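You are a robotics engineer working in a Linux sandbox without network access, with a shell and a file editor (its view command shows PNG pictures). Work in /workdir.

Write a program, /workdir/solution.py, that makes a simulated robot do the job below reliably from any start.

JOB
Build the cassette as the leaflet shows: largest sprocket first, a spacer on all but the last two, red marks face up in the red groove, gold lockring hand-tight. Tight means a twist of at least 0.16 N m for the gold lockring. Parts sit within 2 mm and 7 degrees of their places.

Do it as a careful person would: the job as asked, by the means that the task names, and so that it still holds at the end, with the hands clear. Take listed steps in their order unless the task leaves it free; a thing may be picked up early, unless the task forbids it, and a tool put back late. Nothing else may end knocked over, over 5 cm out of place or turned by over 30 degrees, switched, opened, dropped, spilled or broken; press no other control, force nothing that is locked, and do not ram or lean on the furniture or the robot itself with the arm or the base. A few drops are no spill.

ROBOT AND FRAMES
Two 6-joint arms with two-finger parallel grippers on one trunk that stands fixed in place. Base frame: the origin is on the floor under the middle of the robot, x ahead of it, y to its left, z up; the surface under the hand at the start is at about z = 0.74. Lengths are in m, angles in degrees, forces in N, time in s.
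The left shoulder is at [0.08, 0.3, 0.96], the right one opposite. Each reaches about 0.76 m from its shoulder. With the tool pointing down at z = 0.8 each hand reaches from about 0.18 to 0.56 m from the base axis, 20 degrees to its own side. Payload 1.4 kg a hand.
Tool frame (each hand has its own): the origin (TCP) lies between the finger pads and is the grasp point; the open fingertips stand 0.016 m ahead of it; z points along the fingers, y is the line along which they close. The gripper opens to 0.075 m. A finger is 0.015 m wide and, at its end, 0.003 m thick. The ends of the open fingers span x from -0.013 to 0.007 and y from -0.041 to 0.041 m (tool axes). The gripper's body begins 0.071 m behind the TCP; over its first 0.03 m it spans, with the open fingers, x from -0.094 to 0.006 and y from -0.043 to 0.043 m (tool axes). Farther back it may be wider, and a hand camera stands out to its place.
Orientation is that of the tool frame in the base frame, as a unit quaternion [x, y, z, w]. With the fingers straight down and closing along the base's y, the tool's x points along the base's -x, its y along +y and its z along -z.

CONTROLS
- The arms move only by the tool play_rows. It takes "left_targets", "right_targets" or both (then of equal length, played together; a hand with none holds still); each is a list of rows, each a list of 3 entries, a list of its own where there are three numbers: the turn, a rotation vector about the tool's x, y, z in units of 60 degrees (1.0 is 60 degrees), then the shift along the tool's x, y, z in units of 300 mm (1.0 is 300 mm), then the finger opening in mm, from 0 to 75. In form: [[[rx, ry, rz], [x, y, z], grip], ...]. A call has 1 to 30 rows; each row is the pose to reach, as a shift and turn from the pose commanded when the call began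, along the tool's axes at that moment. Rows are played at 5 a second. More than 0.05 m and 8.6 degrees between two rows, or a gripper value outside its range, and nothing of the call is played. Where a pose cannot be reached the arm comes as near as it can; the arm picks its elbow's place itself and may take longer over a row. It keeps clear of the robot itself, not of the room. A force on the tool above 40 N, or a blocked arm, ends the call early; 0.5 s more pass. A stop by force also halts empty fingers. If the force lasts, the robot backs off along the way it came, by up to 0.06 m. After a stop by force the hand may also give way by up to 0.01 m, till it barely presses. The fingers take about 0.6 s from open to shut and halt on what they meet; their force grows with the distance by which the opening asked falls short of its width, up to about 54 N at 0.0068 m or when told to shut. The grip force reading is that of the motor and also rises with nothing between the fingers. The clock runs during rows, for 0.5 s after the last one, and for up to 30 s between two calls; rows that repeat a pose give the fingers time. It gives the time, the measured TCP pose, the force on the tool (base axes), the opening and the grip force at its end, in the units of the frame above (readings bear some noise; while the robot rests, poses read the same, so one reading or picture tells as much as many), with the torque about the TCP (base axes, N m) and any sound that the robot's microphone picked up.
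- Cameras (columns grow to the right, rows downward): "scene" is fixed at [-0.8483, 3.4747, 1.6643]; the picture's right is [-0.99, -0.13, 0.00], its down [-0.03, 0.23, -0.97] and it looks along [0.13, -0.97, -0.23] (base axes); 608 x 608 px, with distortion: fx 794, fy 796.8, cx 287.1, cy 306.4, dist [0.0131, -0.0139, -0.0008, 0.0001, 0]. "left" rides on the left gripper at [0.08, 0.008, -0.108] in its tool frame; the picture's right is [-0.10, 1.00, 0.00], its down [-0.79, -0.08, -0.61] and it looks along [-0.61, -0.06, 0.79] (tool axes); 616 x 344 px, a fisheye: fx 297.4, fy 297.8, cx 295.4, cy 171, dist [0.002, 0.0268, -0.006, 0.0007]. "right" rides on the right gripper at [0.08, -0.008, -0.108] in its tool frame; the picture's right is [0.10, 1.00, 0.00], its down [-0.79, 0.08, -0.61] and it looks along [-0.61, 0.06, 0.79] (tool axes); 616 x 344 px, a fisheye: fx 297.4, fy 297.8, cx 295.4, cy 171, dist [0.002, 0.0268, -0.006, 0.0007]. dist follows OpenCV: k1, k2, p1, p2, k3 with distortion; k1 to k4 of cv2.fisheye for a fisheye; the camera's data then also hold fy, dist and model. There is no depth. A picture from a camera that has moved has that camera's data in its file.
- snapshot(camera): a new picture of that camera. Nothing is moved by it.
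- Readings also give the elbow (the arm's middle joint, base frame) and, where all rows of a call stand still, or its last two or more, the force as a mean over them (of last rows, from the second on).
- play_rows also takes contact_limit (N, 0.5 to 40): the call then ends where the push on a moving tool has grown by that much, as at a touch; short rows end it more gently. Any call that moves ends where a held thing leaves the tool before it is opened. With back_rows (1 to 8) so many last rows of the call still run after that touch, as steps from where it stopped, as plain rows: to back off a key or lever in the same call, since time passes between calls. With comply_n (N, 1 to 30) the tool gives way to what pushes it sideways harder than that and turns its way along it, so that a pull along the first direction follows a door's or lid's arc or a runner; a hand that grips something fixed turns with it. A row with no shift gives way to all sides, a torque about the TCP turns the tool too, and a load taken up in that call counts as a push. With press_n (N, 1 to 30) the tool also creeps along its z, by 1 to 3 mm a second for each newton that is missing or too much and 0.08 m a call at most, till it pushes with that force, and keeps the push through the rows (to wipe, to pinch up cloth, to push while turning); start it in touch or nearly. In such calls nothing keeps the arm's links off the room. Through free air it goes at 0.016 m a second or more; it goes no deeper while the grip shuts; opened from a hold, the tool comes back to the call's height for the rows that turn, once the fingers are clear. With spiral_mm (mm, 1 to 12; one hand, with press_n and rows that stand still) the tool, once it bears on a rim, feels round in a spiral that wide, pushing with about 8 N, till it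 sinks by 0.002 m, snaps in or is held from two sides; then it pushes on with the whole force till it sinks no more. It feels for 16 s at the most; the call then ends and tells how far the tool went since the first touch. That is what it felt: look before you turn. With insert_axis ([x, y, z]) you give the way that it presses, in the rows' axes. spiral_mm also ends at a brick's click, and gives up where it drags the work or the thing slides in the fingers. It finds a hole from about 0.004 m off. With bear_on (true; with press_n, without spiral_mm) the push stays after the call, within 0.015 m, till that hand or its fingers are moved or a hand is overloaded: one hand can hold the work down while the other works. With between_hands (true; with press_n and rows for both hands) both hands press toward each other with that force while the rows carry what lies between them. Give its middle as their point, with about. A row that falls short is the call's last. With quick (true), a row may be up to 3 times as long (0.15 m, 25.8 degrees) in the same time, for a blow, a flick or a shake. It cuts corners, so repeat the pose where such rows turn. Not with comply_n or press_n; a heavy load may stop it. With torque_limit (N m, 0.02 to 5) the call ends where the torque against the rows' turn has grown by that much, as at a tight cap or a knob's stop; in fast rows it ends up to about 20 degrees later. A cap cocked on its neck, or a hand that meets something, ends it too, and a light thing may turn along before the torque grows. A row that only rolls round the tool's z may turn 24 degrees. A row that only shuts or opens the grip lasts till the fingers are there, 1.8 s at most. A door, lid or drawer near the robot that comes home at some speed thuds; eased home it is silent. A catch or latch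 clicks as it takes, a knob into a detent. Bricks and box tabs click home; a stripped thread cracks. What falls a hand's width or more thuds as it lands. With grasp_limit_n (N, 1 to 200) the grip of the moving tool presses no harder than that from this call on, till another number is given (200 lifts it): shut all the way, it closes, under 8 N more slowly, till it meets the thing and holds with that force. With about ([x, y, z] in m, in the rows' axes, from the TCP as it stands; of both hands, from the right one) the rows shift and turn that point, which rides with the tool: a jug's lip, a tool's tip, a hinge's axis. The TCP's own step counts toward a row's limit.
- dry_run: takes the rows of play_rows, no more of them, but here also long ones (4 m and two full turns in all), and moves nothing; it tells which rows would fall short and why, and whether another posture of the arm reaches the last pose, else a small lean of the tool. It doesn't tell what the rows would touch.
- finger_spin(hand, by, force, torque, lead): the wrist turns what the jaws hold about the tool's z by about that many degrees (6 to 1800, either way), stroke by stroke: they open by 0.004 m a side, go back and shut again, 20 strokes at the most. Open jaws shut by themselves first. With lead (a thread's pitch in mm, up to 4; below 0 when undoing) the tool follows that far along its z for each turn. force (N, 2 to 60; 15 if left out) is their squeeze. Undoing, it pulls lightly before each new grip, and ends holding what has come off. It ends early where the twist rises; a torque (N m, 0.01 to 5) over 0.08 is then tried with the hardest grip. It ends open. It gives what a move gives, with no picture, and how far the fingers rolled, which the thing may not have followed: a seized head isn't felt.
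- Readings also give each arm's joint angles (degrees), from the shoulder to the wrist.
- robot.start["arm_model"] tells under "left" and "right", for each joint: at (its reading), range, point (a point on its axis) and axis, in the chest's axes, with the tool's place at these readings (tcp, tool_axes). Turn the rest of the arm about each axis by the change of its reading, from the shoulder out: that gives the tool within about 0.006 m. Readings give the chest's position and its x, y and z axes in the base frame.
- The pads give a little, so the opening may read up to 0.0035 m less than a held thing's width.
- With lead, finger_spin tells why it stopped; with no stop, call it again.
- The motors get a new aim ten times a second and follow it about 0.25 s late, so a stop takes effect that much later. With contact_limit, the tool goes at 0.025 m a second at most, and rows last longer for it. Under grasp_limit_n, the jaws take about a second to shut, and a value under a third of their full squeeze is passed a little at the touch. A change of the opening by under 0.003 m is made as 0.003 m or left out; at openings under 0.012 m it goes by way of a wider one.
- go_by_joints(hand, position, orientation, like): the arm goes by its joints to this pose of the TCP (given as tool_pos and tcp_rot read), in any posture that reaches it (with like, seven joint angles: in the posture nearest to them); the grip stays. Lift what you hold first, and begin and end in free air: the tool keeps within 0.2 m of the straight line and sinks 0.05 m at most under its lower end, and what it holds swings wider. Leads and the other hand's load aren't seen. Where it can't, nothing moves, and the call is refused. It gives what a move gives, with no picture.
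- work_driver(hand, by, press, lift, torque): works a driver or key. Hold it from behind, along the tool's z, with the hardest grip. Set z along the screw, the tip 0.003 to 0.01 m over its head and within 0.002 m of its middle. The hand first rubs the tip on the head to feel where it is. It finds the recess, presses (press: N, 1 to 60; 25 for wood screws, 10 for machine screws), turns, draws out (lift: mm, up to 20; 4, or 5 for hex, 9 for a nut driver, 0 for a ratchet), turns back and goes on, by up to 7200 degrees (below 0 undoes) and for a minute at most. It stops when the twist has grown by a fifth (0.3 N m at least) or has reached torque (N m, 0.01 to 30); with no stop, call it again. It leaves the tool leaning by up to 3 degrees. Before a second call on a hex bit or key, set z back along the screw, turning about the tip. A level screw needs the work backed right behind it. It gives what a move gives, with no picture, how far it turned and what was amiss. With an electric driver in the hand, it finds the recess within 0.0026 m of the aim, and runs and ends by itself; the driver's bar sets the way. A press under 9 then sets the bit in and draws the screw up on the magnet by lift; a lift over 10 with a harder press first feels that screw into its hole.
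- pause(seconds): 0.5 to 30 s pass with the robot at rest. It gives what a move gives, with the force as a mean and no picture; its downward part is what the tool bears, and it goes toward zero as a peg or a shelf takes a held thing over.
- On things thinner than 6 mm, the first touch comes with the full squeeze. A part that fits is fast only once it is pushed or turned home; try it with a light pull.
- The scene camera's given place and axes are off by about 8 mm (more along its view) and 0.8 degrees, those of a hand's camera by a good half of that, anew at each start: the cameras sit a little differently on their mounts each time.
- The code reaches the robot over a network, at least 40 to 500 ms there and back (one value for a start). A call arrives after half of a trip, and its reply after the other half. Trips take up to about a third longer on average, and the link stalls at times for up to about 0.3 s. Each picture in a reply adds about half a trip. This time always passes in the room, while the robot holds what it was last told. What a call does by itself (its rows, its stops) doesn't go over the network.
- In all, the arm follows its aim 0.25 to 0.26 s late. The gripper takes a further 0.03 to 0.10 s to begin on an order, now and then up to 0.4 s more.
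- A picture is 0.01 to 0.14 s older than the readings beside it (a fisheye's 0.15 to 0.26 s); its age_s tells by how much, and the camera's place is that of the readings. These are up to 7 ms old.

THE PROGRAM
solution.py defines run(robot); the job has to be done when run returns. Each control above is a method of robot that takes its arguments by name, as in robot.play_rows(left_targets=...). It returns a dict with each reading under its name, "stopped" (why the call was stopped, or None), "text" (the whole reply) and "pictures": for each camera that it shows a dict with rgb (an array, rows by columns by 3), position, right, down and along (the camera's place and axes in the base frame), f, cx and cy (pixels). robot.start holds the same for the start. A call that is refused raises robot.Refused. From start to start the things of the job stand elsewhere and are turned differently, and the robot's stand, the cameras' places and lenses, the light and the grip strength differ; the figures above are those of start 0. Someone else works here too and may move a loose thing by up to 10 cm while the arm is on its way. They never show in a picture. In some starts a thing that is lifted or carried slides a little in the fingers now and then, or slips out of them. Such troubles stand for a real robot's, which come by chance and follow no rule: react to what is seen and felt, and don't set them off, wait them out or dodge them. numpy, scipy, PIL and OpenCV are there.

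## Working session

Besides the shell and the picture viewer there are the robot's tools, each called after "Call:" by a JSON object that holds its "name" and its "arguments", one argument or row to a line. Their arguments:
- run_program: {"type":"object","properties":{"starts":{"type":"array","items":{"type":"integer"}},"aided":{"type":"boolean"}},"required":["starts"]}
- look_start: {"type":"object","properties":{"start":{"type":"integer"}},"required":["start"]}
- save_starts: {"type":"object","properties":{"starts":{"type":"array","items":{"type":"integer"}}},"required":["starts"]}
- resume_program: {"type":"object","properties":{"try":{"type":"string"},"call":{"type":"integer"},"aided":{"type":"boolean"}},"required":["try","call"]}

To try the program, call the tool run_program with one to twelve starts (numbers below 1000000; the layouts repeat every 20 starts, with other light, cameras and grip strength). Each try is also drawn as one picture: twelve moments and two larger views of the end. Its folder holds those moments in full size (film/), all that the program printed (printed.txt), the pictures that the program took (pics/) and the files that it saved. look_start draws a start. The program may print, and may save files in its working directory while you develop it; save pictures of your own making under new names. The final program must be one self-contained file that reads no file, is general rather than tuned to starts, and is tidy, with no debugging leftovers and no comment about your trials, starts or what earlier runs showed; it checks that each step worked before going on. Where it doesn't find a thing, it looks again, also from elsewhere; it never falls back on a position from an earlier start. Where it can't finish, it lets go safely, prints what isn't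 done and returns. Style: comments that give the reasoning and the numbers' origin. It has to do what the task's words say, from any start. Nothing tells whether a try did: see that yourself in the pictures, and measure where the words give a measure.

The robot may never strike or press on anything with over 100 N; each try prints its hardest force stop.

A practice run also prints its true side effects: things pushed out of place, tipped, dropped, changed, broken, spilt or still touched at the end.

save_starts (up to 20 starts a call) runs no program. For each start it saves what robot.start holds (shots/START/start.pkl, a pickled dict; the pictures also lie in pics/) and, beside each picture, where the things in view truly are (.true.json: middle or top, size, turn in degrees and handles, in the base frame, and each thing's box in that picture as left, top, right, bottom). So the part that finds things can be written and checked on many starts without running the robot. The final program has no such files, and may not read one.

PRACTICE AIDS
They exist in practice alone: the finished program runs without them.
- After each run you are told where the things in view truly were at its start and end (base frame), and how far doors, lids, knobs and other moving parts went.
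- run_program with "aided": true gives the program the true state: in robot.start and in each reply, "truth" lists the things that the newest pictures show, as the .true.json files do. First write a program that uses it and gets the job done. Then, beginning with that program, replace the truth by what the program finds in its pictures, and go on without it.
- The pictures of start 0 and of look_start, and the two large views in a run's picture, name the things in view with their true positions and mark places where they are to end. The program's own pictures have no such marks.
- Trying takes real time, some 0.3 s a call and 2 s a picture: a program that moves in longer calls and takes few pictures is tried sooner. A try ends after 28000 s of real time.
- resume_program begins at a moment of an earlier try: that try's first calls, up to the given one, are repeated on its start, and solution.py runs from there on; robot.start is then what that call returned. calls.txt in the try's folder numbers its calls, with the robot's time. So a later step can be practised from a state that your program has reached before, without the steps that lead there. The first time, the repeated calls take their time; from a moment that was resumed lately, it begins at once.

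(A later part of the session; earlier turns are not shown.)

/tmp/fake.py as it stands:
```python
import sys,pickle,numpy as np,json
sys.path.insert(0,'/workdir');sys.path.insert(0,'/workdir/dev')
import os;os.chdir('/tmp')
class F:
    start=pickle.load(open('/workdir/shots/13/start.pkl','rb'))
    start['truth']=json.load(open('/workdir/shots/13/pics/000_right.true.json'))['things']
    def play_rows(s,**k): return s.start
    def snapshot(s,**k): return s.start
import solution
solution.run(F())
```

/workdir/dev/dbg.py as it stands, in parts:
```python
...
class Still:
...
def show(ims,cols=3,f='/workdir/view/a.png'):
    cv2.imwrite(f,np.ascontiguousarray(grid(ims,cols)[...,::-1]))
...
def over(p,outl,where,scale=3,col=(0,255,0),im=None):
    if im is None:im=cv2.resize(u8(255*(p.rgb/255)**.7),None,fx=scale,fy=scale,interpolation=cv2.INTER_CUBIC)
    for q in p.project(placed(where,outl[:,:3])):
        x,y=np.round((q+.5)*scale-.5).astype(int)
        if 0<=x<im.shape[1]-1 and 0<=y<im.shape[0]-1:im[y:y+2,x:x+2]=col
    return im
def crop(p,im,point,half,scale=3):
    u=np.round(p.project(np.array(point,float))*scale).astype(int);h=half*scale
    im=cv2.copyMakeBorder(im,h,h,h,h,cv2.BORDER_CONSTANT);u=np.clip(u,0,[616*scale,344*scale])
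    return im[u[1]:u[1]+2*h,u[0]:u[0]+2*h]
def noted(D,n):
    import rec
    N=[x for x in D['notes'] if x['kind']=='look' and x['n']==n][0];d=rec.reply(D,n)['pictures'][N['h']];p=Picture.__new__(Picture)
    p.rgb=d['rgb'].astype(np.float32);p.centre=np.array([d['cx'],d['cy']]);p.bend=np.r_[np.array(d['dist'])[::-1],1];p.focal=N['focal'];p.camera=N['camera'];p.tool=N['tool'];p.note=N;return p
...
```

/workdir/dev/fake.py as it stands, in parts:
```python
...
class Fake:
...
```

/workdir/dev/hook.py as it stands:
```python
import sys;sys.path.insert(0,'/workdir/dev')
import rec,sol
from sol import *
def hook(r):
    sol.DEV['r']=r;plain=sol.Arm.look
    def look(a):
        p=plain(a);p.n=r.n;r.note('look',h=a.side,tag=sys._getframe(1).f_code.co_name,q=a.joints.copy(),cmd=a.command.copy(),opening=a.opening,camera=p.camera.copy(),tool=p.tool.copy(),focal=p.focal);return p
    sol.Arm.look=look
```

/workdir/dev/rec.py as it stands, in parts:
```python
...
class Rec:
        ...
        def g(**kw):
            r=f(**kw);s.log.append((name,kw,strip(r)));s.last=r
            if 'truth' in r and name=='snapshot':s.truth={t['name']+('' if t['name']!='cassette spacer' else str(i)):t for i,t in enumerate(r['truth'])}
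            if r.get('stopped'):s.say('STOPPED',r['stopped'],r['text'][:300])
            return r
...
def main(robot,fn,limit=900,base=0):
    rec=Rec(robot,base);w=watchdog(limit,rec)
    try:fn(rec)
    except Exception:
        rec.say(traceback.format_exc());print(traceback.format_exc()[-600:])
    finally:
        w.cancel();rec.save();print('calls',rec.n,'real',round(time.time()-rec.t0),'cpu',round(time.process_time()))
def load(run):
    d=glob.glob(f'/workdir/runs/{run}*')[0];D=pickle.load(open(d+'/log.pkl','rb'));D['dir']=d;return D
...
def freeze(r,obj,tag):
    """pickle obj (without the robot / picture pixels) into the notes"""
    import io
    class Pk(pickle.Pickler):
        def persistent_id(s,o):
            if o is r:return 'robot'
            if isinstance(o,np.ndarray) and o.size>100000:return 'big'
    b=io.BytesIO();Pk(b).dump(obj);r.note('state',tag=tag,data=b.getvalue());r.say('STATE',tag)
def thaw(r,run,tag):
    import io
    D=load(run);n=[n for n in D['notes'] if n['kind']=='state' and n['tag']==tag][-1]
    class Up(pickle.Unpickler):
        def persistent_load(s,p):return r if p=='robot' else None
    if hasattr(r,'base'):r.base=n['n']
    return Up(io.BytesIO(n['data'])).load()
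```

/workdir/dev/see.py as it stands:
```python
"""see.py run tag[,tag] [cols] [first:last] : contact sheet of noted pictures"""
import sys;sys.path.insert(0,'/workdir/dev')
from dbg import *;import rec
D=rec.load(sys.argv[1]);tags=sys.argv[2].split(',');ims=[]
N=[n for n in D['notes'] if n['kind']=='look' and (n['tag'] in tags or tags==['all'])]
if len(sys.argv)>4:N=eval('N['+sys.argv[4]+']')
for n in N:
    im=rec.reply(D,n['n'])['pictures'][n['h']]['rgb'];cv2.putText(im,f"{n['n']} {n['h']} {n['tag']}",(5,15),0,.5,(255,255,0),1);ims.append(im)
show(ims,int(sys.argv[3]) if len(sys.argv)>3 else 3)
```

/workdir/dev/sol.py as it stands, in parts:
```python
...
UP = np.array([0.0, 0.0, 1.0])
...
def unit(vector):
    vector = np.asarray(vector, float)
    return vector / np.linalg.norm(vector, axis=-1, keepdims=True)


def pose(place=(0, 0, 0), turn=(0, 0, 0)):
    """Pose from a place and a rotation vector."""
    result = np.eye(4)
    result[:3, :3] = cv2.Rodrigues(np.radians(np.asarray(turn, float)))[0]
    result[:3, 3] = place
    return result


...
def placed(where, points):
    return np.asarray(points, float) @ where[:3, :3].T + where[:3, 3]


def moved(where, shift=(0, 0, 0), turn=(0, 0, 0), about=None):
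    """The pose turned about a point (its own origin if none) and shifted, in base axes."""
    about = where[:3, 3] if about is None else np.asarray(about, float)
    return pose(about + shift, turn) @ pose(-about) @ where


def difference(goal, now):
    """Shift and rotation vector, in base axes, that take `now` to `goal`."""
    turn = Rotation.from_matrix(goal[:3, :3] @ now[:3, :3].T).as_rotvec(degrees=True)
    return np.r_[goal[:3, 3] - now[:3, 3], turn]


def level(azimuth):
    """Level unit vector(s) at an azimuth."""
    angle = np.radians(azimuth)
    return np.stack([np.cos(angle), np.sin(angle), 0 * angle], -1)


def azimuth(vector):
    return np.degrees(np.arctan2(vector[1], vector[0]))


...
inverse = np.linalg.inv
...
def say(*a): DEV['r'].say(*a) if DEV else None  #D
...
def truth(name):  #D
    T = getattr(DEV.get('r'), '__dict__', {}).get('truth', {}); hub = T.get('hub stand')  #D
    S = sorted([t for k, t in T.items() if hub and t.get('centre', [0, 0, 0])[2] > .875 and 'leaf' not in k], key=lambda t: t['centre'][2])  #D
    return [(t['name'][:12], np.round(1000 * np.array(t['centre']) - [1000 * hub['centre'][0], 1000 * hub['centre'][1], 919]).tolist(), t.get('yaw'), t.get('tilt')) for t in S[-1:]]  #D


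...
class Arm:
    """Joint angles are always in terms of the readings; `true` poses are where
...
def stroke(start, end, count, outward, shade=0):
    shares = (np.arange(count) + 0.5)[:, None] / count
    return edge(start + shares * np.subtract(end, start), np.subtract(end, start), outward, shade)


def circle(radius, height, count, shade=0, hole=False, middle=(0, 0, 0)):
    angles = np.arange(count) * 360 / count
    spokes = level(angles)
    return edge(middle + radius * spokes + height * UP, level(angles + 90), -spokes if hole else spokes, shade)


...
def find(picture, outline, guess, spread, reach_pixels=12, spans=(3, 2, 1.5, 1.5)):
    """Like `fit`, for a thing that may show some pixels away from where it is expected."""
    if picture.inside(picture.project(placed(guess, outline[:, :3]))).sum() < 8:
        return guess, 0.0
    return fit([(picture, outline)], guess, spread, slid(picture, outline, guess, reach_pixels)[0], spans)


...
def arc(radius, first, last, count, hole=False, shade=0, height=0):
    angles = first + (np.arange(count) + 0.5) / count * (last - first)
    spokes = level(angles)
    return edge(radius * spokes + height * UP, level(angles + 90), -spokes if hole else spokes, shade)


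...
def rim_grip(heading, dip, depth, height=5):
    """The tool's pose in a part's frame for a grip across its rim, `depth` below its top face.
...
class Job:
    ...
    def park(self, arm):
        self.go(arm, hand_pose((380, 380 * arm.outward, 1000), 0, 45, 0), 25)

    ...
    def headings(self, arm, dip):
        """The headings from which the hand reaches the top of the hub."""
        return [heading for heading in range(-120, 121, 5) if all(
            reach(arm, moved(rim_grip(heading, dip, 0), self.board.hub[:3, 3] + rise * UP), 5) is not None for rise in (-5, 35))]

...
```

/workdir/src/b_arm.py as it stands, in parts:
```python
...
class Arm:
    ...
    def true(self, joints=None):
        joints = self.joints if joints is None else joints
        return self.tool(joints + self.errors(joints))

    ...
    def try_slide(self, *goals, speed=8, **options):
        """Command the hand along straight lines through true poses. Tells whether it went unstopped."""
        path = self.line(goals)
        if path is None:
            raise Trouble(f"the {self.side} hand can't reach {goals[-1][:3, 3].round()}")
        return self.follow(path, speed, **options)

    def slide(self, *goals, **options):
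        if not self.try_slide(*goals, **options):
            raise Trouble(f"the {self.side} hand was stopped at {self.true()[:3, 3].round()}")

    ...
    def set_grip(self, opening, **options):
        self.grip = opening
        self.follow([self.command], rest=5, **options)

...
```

```bash
cd /workdir; for s in 40 28 30 33; do echo "## $s"; grep '^\[' runs/020_start$s/log.txt | sed -n '6,$p' | cut -c1-230 | grep -v Traceback; done; grep -A12 STOPPED runs/020_start40/log.txt | head -12
```

```text
## 40
[58] STATE survey
[60] peg [-1.89 -0.66  1.09 -0.02 -0.04 -0.  ] 0.77
[62] at pick [-0.4  -0.48 -0.32  0.13 -0.24 -0.23]
[64] peg [-0.43  2.06  1.12  0.02 -0.09 -0.  ] 0.79
[66] at pick [ 0.35  0.11  0.68  0.04  0.01 -0.02]
[66] shift [(array([0., 0., 0.]), array([-0.65, -3.1 ,  0.2 ])), (array([0., 0., 0.]), array([-0.99, -3.93,  0.1 ]))]
[68] shift [(array([-6.76, -0.54, -0.87]), array([-7.88, -2.23,  1.25])), (array([-9.66,  0.93, -2.18]), array([-5.34, -1.75,  0.69]))]
[70] shift [(array([-9.77, -0.59,  0.54]), array([-18.88,  -3.64,   3.6 ])), (array([-12.91,   0.45,  -0.5 ]), array([-16.09,  -3.43,   2.89]))]
[72] shift [(array([-11.37,  -1.78,   1.88]), array([-31.27,  -5.25,   6.24])), (array([-14.63,   0.68,   0.85]), array([-28.37,  -4.78,   5.29]))]
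[74] shift [(array([-13.12,  -5.31,   3.82]), array([-43.53,  -8.13,   8.81])), (array([-16.86,   4.32,   3.81]), array([-40.13,  -8.16,   8.08]))]
[75] STOPPED stopped in row 3 (left hand): the force on the tool passed its limit at 54 N (the readings are from after the stop); the commanded pose is now the measured one time: 165.0
## 28
[58] STATE survey
[60] lockring [-0.88  2.63 -0.04  0.14 -0.18  0.  ] 0.4166666666666667
[62] at pick [-0.03  0.23  0.55 -0.28 -0.19 -0.01]
[64] gripped 35.2 50.7 [ 0.17  0.55  0.64  0.17 -0.32 -0.14]
[66] lifted 35.2 50.5 18.813806625056827 [ 0.7 -0.2 -0.4]
[68] firm 35.2 50.9
[69] STATE ring
[69] watch [13.36 44.24 63.01 34.59 52.41 98.99] 18 11 190
[71] see_hub [ 0.32  0.79  1.46  0.47 -0.11  0.11] 0.8 1.0 -2.1
[71] yaw 0.35686738276157315
[73] hover 2.0 3.062702459528964
[74] held [ -0.09   3.76 -12.57   2.01  -0.68   0.11] 0.72 kin [ 1.16 -3.83  0.96 -1.03 -0.07  0.01]
[76] held [-0.33  0.71 -6.19  0.66  0.02  0.14] 0.65 kin [ 1.53 -3.72  0.44 -0.23 -0.08 -0.  ]
[76] rest -3.8 [1.4 0.4 2.5] [('gold lockrin', [0.0, 0.0, 5.0], -22.0, 0)]
[78] held [-0.24  0.65 -6.16 -0.07  0.2   0.17] 0.78 kin [ 1.53 -3.8   0.18  0.25 -0.24 -0.  ]
[78] rest -3.6 [ 0.9 -0.4  3. ] [('gold lockrin', [0.0, 0.0, 5.0], -23.0, 0)]
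[80] held [-0.32  0.67 -6.13  0.12  0.31  0.01] 0.7 kin [ 1.63 -3.91  0.35  0.1  -0.26 -0.  ]
[80] rest -3.8 [ 1.3 -1.2  3.4] [('gold lockrin', [0.0, 0.0, 5.0], -22.0, 0)]
[82] held [-0.42  0.61 -6.09  0.13  0.01  0.08] 0.67 kin [ 1.74 -3.84  0.21  0.08  0.    0.  ]
[82] rest -3.7 [ 0.4 -0.2  2.6] [('gold lockrin', [0.0, 0.0, 5.0], -23.0, 0)]
[83] STATE rested
## 30
[58] STATE survey
[60] smallest [array([18.35, -0.41,  0.  ])] [ 1.54 -2.95  1.78 -0.08 -0.11 -1.25] 1.0
[60] phase 0.028968642481373763
[64] at pick [ 0.88 -0.49 -0.65  0.16  0.09 -0.37]
[65] gripped 52.2 58.9 [ 0.46 -0.79 -1.16  0.16  0.07 -0.35]
[68] turned 48.300000000000004 53.4 [  1.38   0.8   -1.44  -1.73  -1.29 179.94]
[72] smallest [array([-16.67,   7.82,   0.  ])] [ 0.5  -4.91  2.01 -0.07 -0.02  4.93] 0.9791666666666666
[72] phase 0.06964160676798059
[75] at pick [ 0.53  0.02  0.34 -0.02  0.08 -0.15]
[76] gripped 52.2 59.0 [ 0.32  0.32 -0.76  0.04 -0.03 -0.31]
[78] turned 52.2 58.8 [-1.05  1.45 -0.46  0.52 -0.18 22.46]
[82] smallest [array([-18.3 ,   0.68,   0.  ])] [ 1.02 -3.11  1.85 -0.14 -0.05 -2.18] 1.0
[82] phase -0.045546822270152276
[82] STATE ready
[84] mark [0.97 1.76 0.  ]
[87] at pick [ 0.62 -0.04  0.7  -0.16  0.11 -0.13] 0.0
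[88] gripped 1.4 59.2 [ 0.69 -0.23 -0.77 -0.18  0.01 -0.15]
[89] lifted 1.4 [-1.9 -0.5 -1.2] 17.995054125426464
[90] watch [16.66 41.53 61.13 40.2  69.91 89.71] 6 2 171
[92] see_hub [-0.05 -1.    0.36 -0.49  0.25  0.14] 0.94 1.0 -2.2
[92] yaw -0.09133884282651843
[96] hover 5.625370636571756 3.128509915693712
[97] held [ 4.53  1.19 -4.75 -1.67 -0.29  0.42] 0.99 kin [-3.66 -2.63 -2.28  0.63  0.09 -0.58]
[98] height -0.9 [-0.4 -0.3  1. ]
[99] held [ 0.19  0.03  0.84  0.43  1.16 -0.02] 0.98 kin [-3.26 -2.14 -1.39  0.61 -0.29 -0.44]
[101] held [-0.83  0.19 10.56 -1.   -0.33  0.15] 0.75 kin [-3.79 -2.11 -1.74  0.48  0.36 -0.57]
[103] down -33.2 aim -35.0 [-1.8 -0.2  1.8] [ 0.04 -0.01 -0.03]
[109] SEATED 32-tooth sprocket [ 0.09 -0.19 -0.1   0.72 -0.66  0.06] 0.75 [('thirty-two-t', [0.0, 0.0, -34.0], 90.0, 0)]
[109] STATE 32
[111] peg [ 1.52 -0.67  1.36 -0.08 -0.07  0.  ] 0.88
[117] at pick [-1.91  0.31 -1.66  0.43  0.39 -0.11]
[119] gripped 40.9 0.2 [ 0.57  0.36 -0.13  0.24 -0.47  0.04]
[121] lifted 40.9 0.0 16.94210573444866 [-0.3 -0.1  0. ]
[123] firm 35.7 0.0
## 33
[58] STATE survey
[60] smallest [array([18.45,  0.59,  0.  ])] [-1.64 -2.7   1.72 -0.07  0.01  1.98] 1.0
[60] phase 0.13208795077670743
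[65] at pick [-0.07 -0.94  0.22 -0.2   0.04 -0.1 ]
[66] gripped 52.1 54.0 [-0.29 -0.65 -0.19 -0.09  0.13  0.01]
[69] turned 52.1 53.9 [ -4.22  -4.75  -1.45   0.3    0.11 179.14]
[73] smallest [array([-18.39,  -0.38,   0.  ])] [-2.6  -4.32  1.76 -0.08 -0.01  0.96] 1.0
[73] phase -0.23099991924129704
[73] STATE ready
[75] mark [-5.12  2.88  0.  ]
[79] at pick [-0.02  0.    1.27  0.14 -0.04 -0.09] 0.0
[80] gripped 1.3 54.1 [ 1.36  0.34  1.42  0.03 -0.33  0.01]
[81] lifted 1.3 [-3.1 -0.2 -1.8] 22.779620968310383
[82] watch [15.54 45.54 51.48 52.22 67.5  93.4 ] 7 2 179
[84] see_hub [-0.87  0.04  1.21 -0.24  0.25  0.37] 0.87 1.0 -0.0
[84] yaw 0.1345161894430975
[88] hover 6.294982310682895 2.5837186625436743
[89] held [-4.92  0.86 -5.8  -1.05  0.13  1.05] 0.99 kin [ 5.58 -0.61 -1.11  0.9   0.01 -0.66]
[90] height -0.4 [-1.2  0.8  2. ]
[91] held [-2.75 -2.16 -1.38  0.78  1.57 -0.13] 0.97 kin [ 7.13  1.36  1.18  0.77 -0.68 -0.42]
[92] height -0.7 [ 0.4 -0.7  2.1]
[93] held [-0.8  -1.21 -1.08  0.57  1.87 -0.69] 0.92 kin [ 6.7   1.47  1.18  0.61 -0.63 -0.33]
[94] height -16.2 [ 1.9 -1.7 -3.4]
[95] held [ 0.11  0.18 16.8  -2.12 -0.25  0.38] 0.74 kin [ 6.29  1.02 -1.17  0.87 -0.07 -0.45]
[96] down -34.3 aim -35.0 [-0.7  0.3  1.1] [0.01 0.02 0.  ]
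[102] SEATED 32-tooth sprocket [ 0.22 -0.46 -0.22  0.73 -0.52 -0.06] 0.67 []
[102] STATE 32
[104] peg [ 2.26 -2.43  0.44  0.01  0.11  0.  ] 0.85
[106] at pick [-0.36 -0.25  0.19 -0.06  0.04 -0.06]
[108] gripped 40.599999999999994 0.1 [-0.8  -0.14 -0.88 -0.    0.17 -0.07]
[110] lifted 40.599999999999994 0.0 17.292769092362505 [ 1.3 -0.4 -0.2]
[112] firm 35.6 0.0
[75] STOPPED stopped in row 3 (left hand): the force on the tool passed its limit at 54 N (the readings are from after the stop); the commanded pose is now the measured one time: 165.0
left_tool_pos: [0.4342, 0.1283, 0.7809]
left_tcp_rot: [0.715, 0.688, 0.066, 0.1]
left_contact_force: [-2.5, 1.4, 0.1]
left_ft_torque: [0.02, -0.1, -0.01]
left_opening: 0.0551
left_finger_force: 0.1
left_joint angles: [31.8, 36.6, 0.0, 105.2, 25.2, 94.4, -61.0]
left_elbow: [0.2111, 0.2071
[75] Traceback (most recent call last):
  File "/workdir/dev/rec.py", line 33, in main
    try:fn(rec)
```

```bash
cd /workdir; python dev/see.py 020_start33 see_peg,lift_by_rim,put_on 3
```

```text
(no output)
```

View /workdir/view/a.png

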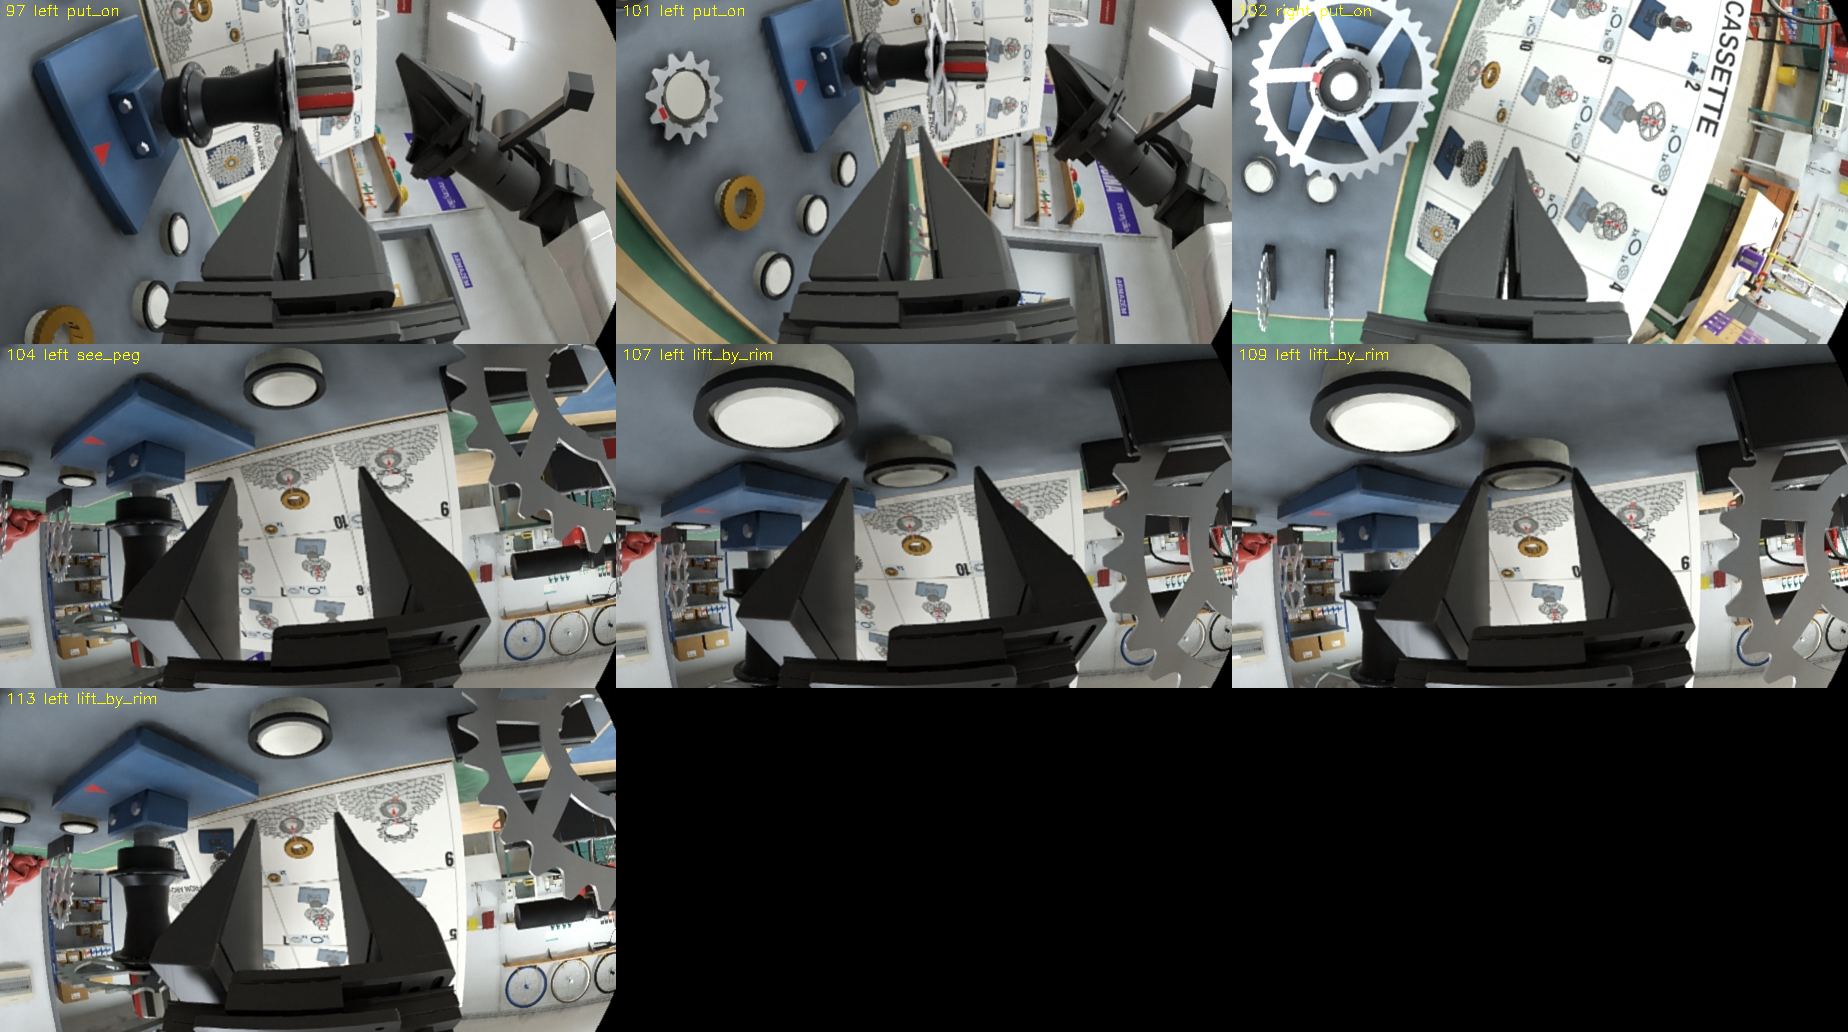

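```bash
cd /workdir; cat > /tmp/v2.py <<'E'
import sys;sys.path.insert(0,'/workdir/dev')
from dbg import *;import rec
for run,rng in(('019_start40',range(69,87)),('020_start40',range(66,76))):
    D=rec.load(run);print(run)
    for n in rng:
        r=D['log'][n][2]
        if n%2==(1 if run<'020' else 0) or n==75:print(n,r['left_contact_force'],r['left_ft_torque'],r['right_contact_force'],r['right_ft_torque'],r['left_finger_force'])
ims=[]
for run in('020_start33','020_start30'):
    D=rec.load(run);N=[n for n in D['notes'] if n['kind']=='look' and n['tag'] in('see_peg','lift_by_rim')]
    for n in N[:3]:
        p=noted(D,n['n'])
        if n['tag']=='see_peg':
            J=rec.thaw(Still(D['log'][0][2]),run,32);pl=placed(J.board.hub,max((q for q in J.board.pegs[:6] if q[1]>0),key=lambda q:q[0]));W=pose(pl)
        toward=unit((p.camera[:3,3]-W[:3,3])*(1,1,0));az=azimuth(toward)
        O=np.vstack([circle(15,0,48,1),arc(21.5,az-85,az+85,24,shade=-1,height=-3.5)[:,:]*[1,1,1,1,1,1,1,1,1,1]])
        f,s=find(p,circle(15,0,48,1),W,(5,5,5,.5,.5,.01),16)
        print(run,n['n'],n['tag'],'peg-guess',(f-W)[:3,3],'peg in tool',placed(inverse(p.tool),f[:3,3]),'corner-peg',placed(p.tool,(6.5,0,16))-f[:3,3],round(s,2))
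        im=over(p,np.vstack([circle(15,0,48),circle(21.5,-.5,48),circle(20.5,-13.5,48)]),f,5)
        for sd in(1,-1):
            o=n['opening']/2*sd
            im=over(p,np.vstack([stroke(np.array([6.5,o,16.]),np.array([-8,o,16.]),10,(0,1,0)),stroke(np.array([6.5,o,16.]),np.array([6.5,o,0.]),10,(0,1,0))]),p.tool,5,(255,0,0),im)
        ims.append(crop(p,im,f[:3,3],65,5)[100:550])
show(ims,3)
E
timeout 100 python /tmp/v2.py
```

```text
019_start40
69 [-0.5, 0.5, 0.0] [0.02, -0.02, 0.05] [-0.7, 0.7, 1.3] [0.0, 0.07, -0.06] 53.9
71 [4.3, -0.8, 0.1] [-0.07, -0.04, 0.09] [4.9, 1.5, -0.7] [-0.04, -0.02, -0.11] 53.5
73 [5.0, -2.0, -0.8] [-0.06, -0.1, 0.19] [4.5, 2.2, 0.0] [-0.09, -0.13, -0.22] 52.8
75 [4.8, -2.8, 1.1] [-0.09, -0.05, 0.28] [5.4, 2.0, 0.6] [-0.02, -0.13, -0.23] 52.6
77 [3.8, -0.3, 0.0] [-0.12, 0.02, 0.19] [4.9, 2.5, -0.9] [-0.08, -0.09, -0.29] 52.0
79 [3.9, 0.0, -0.1] [-0.08, -0.06, 0.18] [5.5, 1.9, 0.4] [-0.07, -0.09, -0.26] 52.0
81 [8.8, -3.1, -9.2] [-0.12, -0.08, 0.21] [1.8, -1.1, 0.1] [0.05, -0.09, -0.03] 51.6
83 [0.8, -0.3, -1.4] [-0.04, -0.11, 0.04] [1.0, -0.4, 0.2] [-0.01, -0.01, 0.0] 50.9
85 [0.4, 0.5, -0.1] [-0.04, -0.06, 0.06] [1.1, 0.9, 0.4] [0.0, 0.0, -0.01] 50.6
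020_start40
66 [-0.2, 0.0, 0.4] [0.01, 0.0, 0.0] [1.4, -0.8, 0.2] [-0.01, 0.01, -0.02] 0.0
68 [1.3, 0.9, 2.5] [-0.01, 0.04, -0.01] [2.1, 1.0, 0.5] [0.02, 0.08, 0.0] 0.1
70 [3.8, 0.2, 0.4] [-0.04, 0.05, 0.03] [3.6, 0.2, 0.9] [0.02, 0.08, -0.03] 1.4
72 [6.0, 0.6, -0.2] [0.0, -0.02, 0.01] [7.2, -1.2, 0.5] [0.06, 0.05, -0.01] 2.1
74 [5.7, 0.1, -0.8] [-0.02, -0.04, -0.01] [6.4, -0.3, -0.6] [0.01, -0.07, 0.0] 3.0
75 [-2.5, 1.4, 0.1] [0.02, -0.1, -0.01] [0.4, -0.6, -0.6] [-0.06, -0.03, 0.03] 0.1
020_start33 104 see_peg peg-guess [ 1.95 -2.24  0.65] peg in tool [33.82 -2.22 47.65] corner-peg [-2.27  2.99 41.7 ] 0.83
020_start33 107 lift_by_rim peg-guess [ 2.73 -3.95 -1.08] peg in tool [ 1.94 -0.62 13.64] corner-peg [-1.25  1.11 -4.89] 1.0
020_start33 109 lift_by_rim peg-guess [ 3.21 -3.79 -1.12] peg in tool [ 0.31 -0.66 13.51] corner-peg [-2.25  1.52 -6.13] 1.0
020_start30 111 see_peg peg-guess [ 1.39 -0.56  1.44] peg in tool [33.72 -4.15 44.19] corner-peg [ 0.56  3.77 39.22] 0.92
020_start30 118 lift_by_rim peg-guess [2.38 0.08 1.08] peg in tool [-1.27  1.42 11.9 ] corner-peg [-2.98 -0.35 -8.38] 1.0
020_start30 120 lift_by_rim peg-guess [ 2.43 -0.12  0.82] peg in tool [ 1.31  0.29 11.67] corner-peg [-0.63 -0.03 -6.74] 1.0
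```

View /workdir/view/a.png

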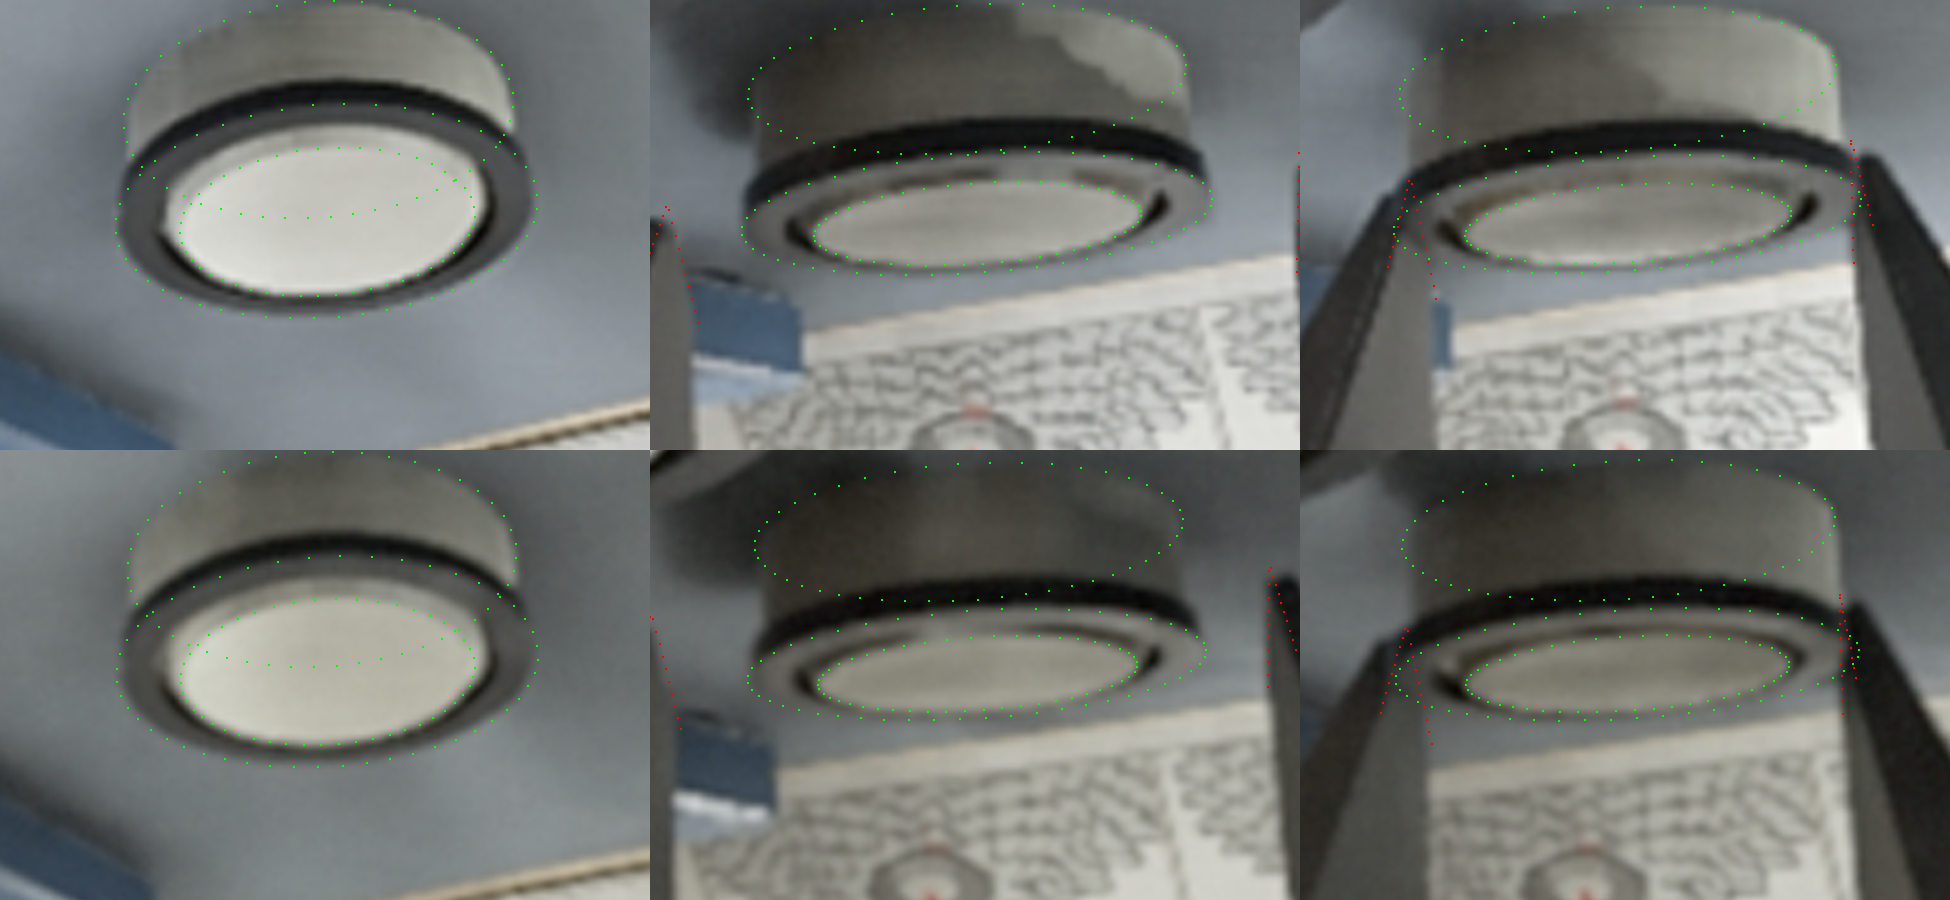

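```bash
cd /workdir; python - <<'E'
import sys;sys.path.insert(0,'/workdir/dev')
from dbg import *;import rec
D=rec.load('020_start28')
for e in D['log'][::-1]:
    T=e[2].get('truth')
    if T and any('lockring' in t['name'] for t in T):
        for t in T:
            if any(k in t['name'] for k in('board','stand','lockring')):print({k:v for k,v in t.items() if k not in('box','boxes')})
        break
D=rec.load('020_start40');print(D['log'][75][2]['text']);print(len(D['log'][75][1]['left_targets']))
im=cv2.imread('runs/020_start40/film.png');print(im.shape)
cv2.imwrite('view/a.png',im[im.shape[0]//2:])
E
grep -h -i "gripped\|lifted\|firm" runs/015_start21/log.txt | cut -c1-160
```

```text
{'name': 'gold lockring', 'centre': [0.501, 0.02, 0.924], 'size': [0.039, 0.039, 0.012], 'yaw': -23.0, 'tilt': 0, 'foot_top_z': [0.918, 0.93]}
{'name': 'hub stand', 'centre': [0.501, 0.02, 0.835], 'size': [0.13, 0.11, 0.167], 'yaw': -90.0, 'tilt': 0, 'foot_top_z': [0.752, 0.919]}
{'name': 'cassette parts board', 'centre': [0.446, 0.02, 0.758], 'size': [0.66, 0.3, 0.036], 'yaw': -90.0, 'tilt': 0, 'foot_top_z': [0.74, 0.776]}
time: 165.0
left_tool_pos: [0.4342, 0.1283, 0.7809]
left_tcp_rot: [0.715, 0.688, 0.066, 0.1]
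left_contact_force: [-2.5, 1.4, 0.1]
left_ft_torque: [0.02, -0.1, -0.01]
left_opening: 0.0551
left_finger_force: 0.1
left_joint angles: [31.8, 36.6, 0.0, 105.2, 25.2, 94.4, -61.0]
left_elbow: [0.2111, 0.2071, 1.1721]
right_tool_pos: [0.4418, -0.0938, 0.7772]
right_tcp_rot: [0.707, -0.701, 0.059, -0.073]
right_contact_force: [0.4, -0.6, -0.6]
right_ft_torque: [-0.06, -0.03, 0.03]
right_opening: 0.0551
right_finger_force: 0.1
right_joint angles: [35.1, 44.0, 0.0, 92.1, 34.4, 95.2, -55.8]
right_elbow: [0.2259, -0.183, 1.15]
left joints allow a turn about the tool's z of: [50.0, 0.0]
chest position: [-0.0, 0.0001, 0.9599]
chest axes: [[1.0, 0.0, 0.0], [0.0, 1.0, 0.0], [0.0, 0.0, 1.0]]
stops so far: 1, the hardest at 54 N
stopped in row 3 (left hand): the force on the tool passed its limit at 54 N (the readings are from after the stop); the commanded pose is now the measured one
6
(1000, 1280, 3)
[61] gripped 1.6 [-1.3  0.1  1.1] [-0.01 -0.02  0.11] [ 0.23 -0.63  1.6  -0.2  -0.02 -0.07]
[62] lifted 1.6 [-0.3  0.1 -1.5] [-0.01 -0.04  0.04] [ -0.49  -0.17 -42.11  -0.2   -0.11   0.01]
[90] gripped 38.9 [0.  0.7 1.3] [0.05 0.   0.06] [-0.49 -0.5  -0.49 -0.09  0.34  0.28]
[91] lifted 38.9 [  6.2  -3.3 -14.3] [-0.1  -0.08  0.27]
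[118] gripped 1.6 [-0.4 -0.7  0.5] [-0.01  0.06  0.37] [ 1.15  0.4   3.04  0.1   0.03 -1.27]
[119] lifted 1.5 [-0.2  0.3 -1.3] [-0.03 -0.01 -0.05] [ -0.64   0.71 -38.57   0.3   -0.73  -0.26]
```

View /workdir/view/a.png

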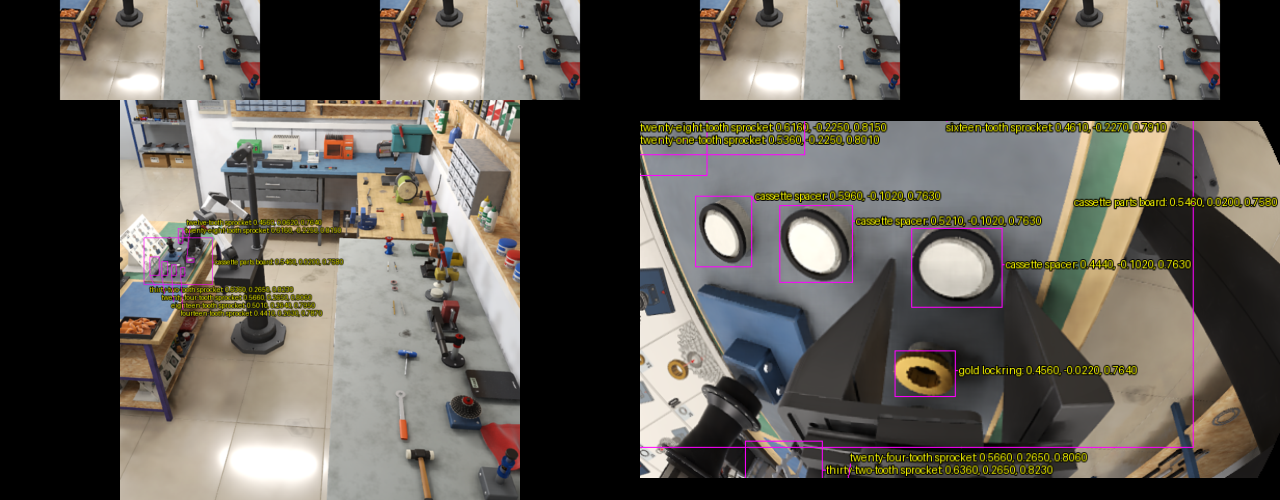

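```bash
cd /workdir
cat > /tmp/v3.py <<'E'
import sys;sys.path.insert(0,'/workdir/dev')
from dbg import *;import rec
D=rec.load('020_start28');ims=[]
F={n['pic']:n for n in D['notes'] if n['kind']=='fit'}
for n in (60,63,65,74,82,83):
    p=noted(D,n)
    if n in F:W=F[n]['where'];im=over(p,F[n]['outline'],W,6)
    else:im=over(p,np.zeros((0,10)),W,6)
    ims.append(crop(p,im,W[:3,3],52,6))
show(ims,3)
E
timeout 100 python /tmp/v3.py
```

```text
(no output)
```

View /workdir/view/a.png

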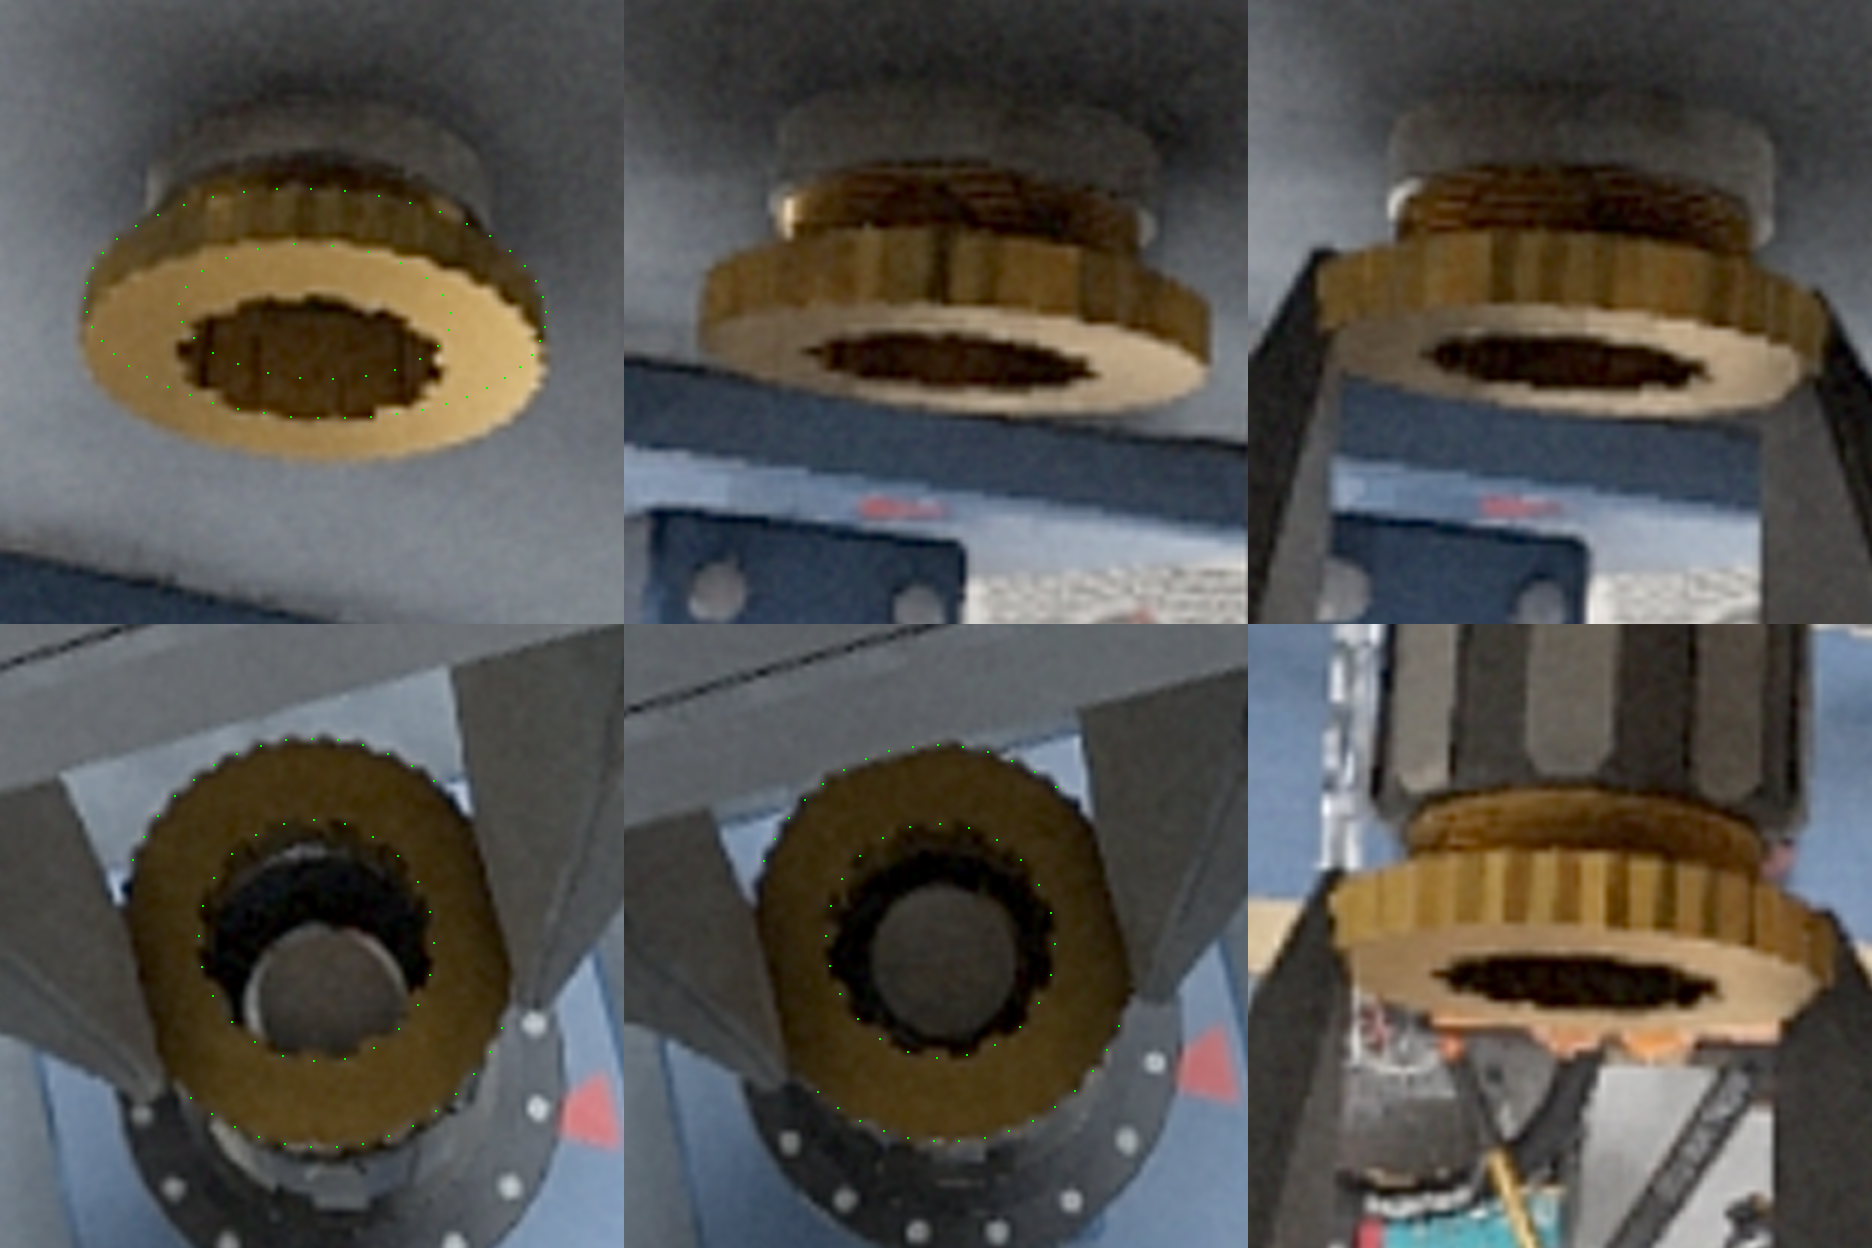

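```bash
cd /workdir; cat > solution.py <<'E'
import sys;sys.path.insert(0,'/workdir/dev')
from hook import *
def job(r):
    hook(r);J,part=rec.thaw(r,'020_start28','rested');arm=J.arms['right'];eye=J.arms['left'];B=J.board
    J.park(eye);W=arm.true()@inverse(part.grip);axis=W[:3,3].copy();top=axis[2]
    hs=J.headings(arm,45);h2=J.headings(arm,20);say('ranges',hs[0],hs[-1],h2[0],h2[-1],axis-B.hub[:3,3])
    h0=azimuth(arm.true()[:3,2]);T=arm.true(arm.command)
    def rep(tag):
        arm.look();t=r.truth.get('gold lockring',{});say(tag,'open',round(arm.opening,1),'F',arm.force,'T',arm.torque,'lag',difference(arm.true(arm.command),arm.true()),'h',round(azimuth(arm.true()[:3,2])),t.get('centre'),t.get('yaw'),t.get('tilt'),r.log[-2][2].get('sound',''))
    ok=arm.try_slide(*[moved(T,turn=(h-h0)*UP,about=axis) for h in np.linspace(h0,hs[0]+5,12)],speed=25,torque_limit=.5);rep(f'first {ok}')
    arm.set_grip(60);rep('released')
    def tool(h,rise=0):return moved(rim_grip(h,20,2,3.5),np.r_[axis[:2],B.hub[2,3]+7+rise])
    hl=hs[0]+5
    for k in range(18):
        arm.slide(*[tool(h,5) for h in np.linspace(hl,h2[-1]-3,8)],tool(h2[-1]-3),speed=35)
        arm.set_grip(0);rep('gripped')
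        ok=arm.try_slide(*[tool(h,-3) for h in np.linspace(h2[-1]-3,h2[0]+3,12)],speed=30,torque_limit=.5);rep(f'stroke {k} {ok}')
        hl=azimuth(arm.true()[:3,2]);arm.set_grip(60)
        if not ok:break
    rec.freeze(r,(J,part),'tight')
    arm.slide(moved(arm.true(),40*UP-30*level(hl)));rep('end')
def run(robot):rec.main(robot,job,1500)
E
cat > /tmp/f3.py <<'E'
import sys,os;sys.path[:0]=['/workdir','/workdir/dev']
from fake import *;import solution,rec
F=Fake(8);D=rec.load(sys.argv[1]);F.start=dict(F.start,**{k:v for k,v in D['log'][0][2].items() if k!='pictures'})
F.A={h:Arm(F,h) for h in F.A};J=rec.thaw(F,sys.argv[1],eval(sys.argv[2]));J=J[0] if isinstance(J,tuple) else J
for h,a in J.arms.items():F.A[h].joints=a.command.copy();F.cmd[h]=a.tool(a.command);F.g[h]=a.grip
rec.Rec.truth={};os.chdir('/tmp');solution.run(F)
E
cp /tmp/f3.py dev/fake3.py; timeout 200 python dev/fake3.py 020_start28 "'rested'"; head -5 /tmp/log.txt | cut -c1-200
```

```text
calls 235 real 3 cpu 4
[84] ranges -25 95 -35 105 [-1.35  3.17  7.34]
[87] first True open 0.0 F [-0.1  0.   0.1] T [-0.01  0.01 -0.05] lag [ 0.04  0.04 -0.02  0.04  0.03 -0.  ] h -20 None None None 
[89] released open 60.0 F [-0.1  0.   0.1] T [-0.01  0.01 -0.05] lag [ 0.04  0.04 -0.02  0.04  0.03 -0.  ] h -20 None None None 
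[93] gripped open 0.0 F [-0.1  0.   0.1] T [-0.01  0.01 -0.05] lag [ 0.03 -0.02  0.03  0.02 -0.02  0.  ] h 102 None None None 
[96] stroke 0 True open 0.0 F [-0.1  0.   0.1] T [-0.01  0.01 -0.05] lag [-0.01  0.02  0.    0.03  0.03  0.01] h -32 None None None 
```

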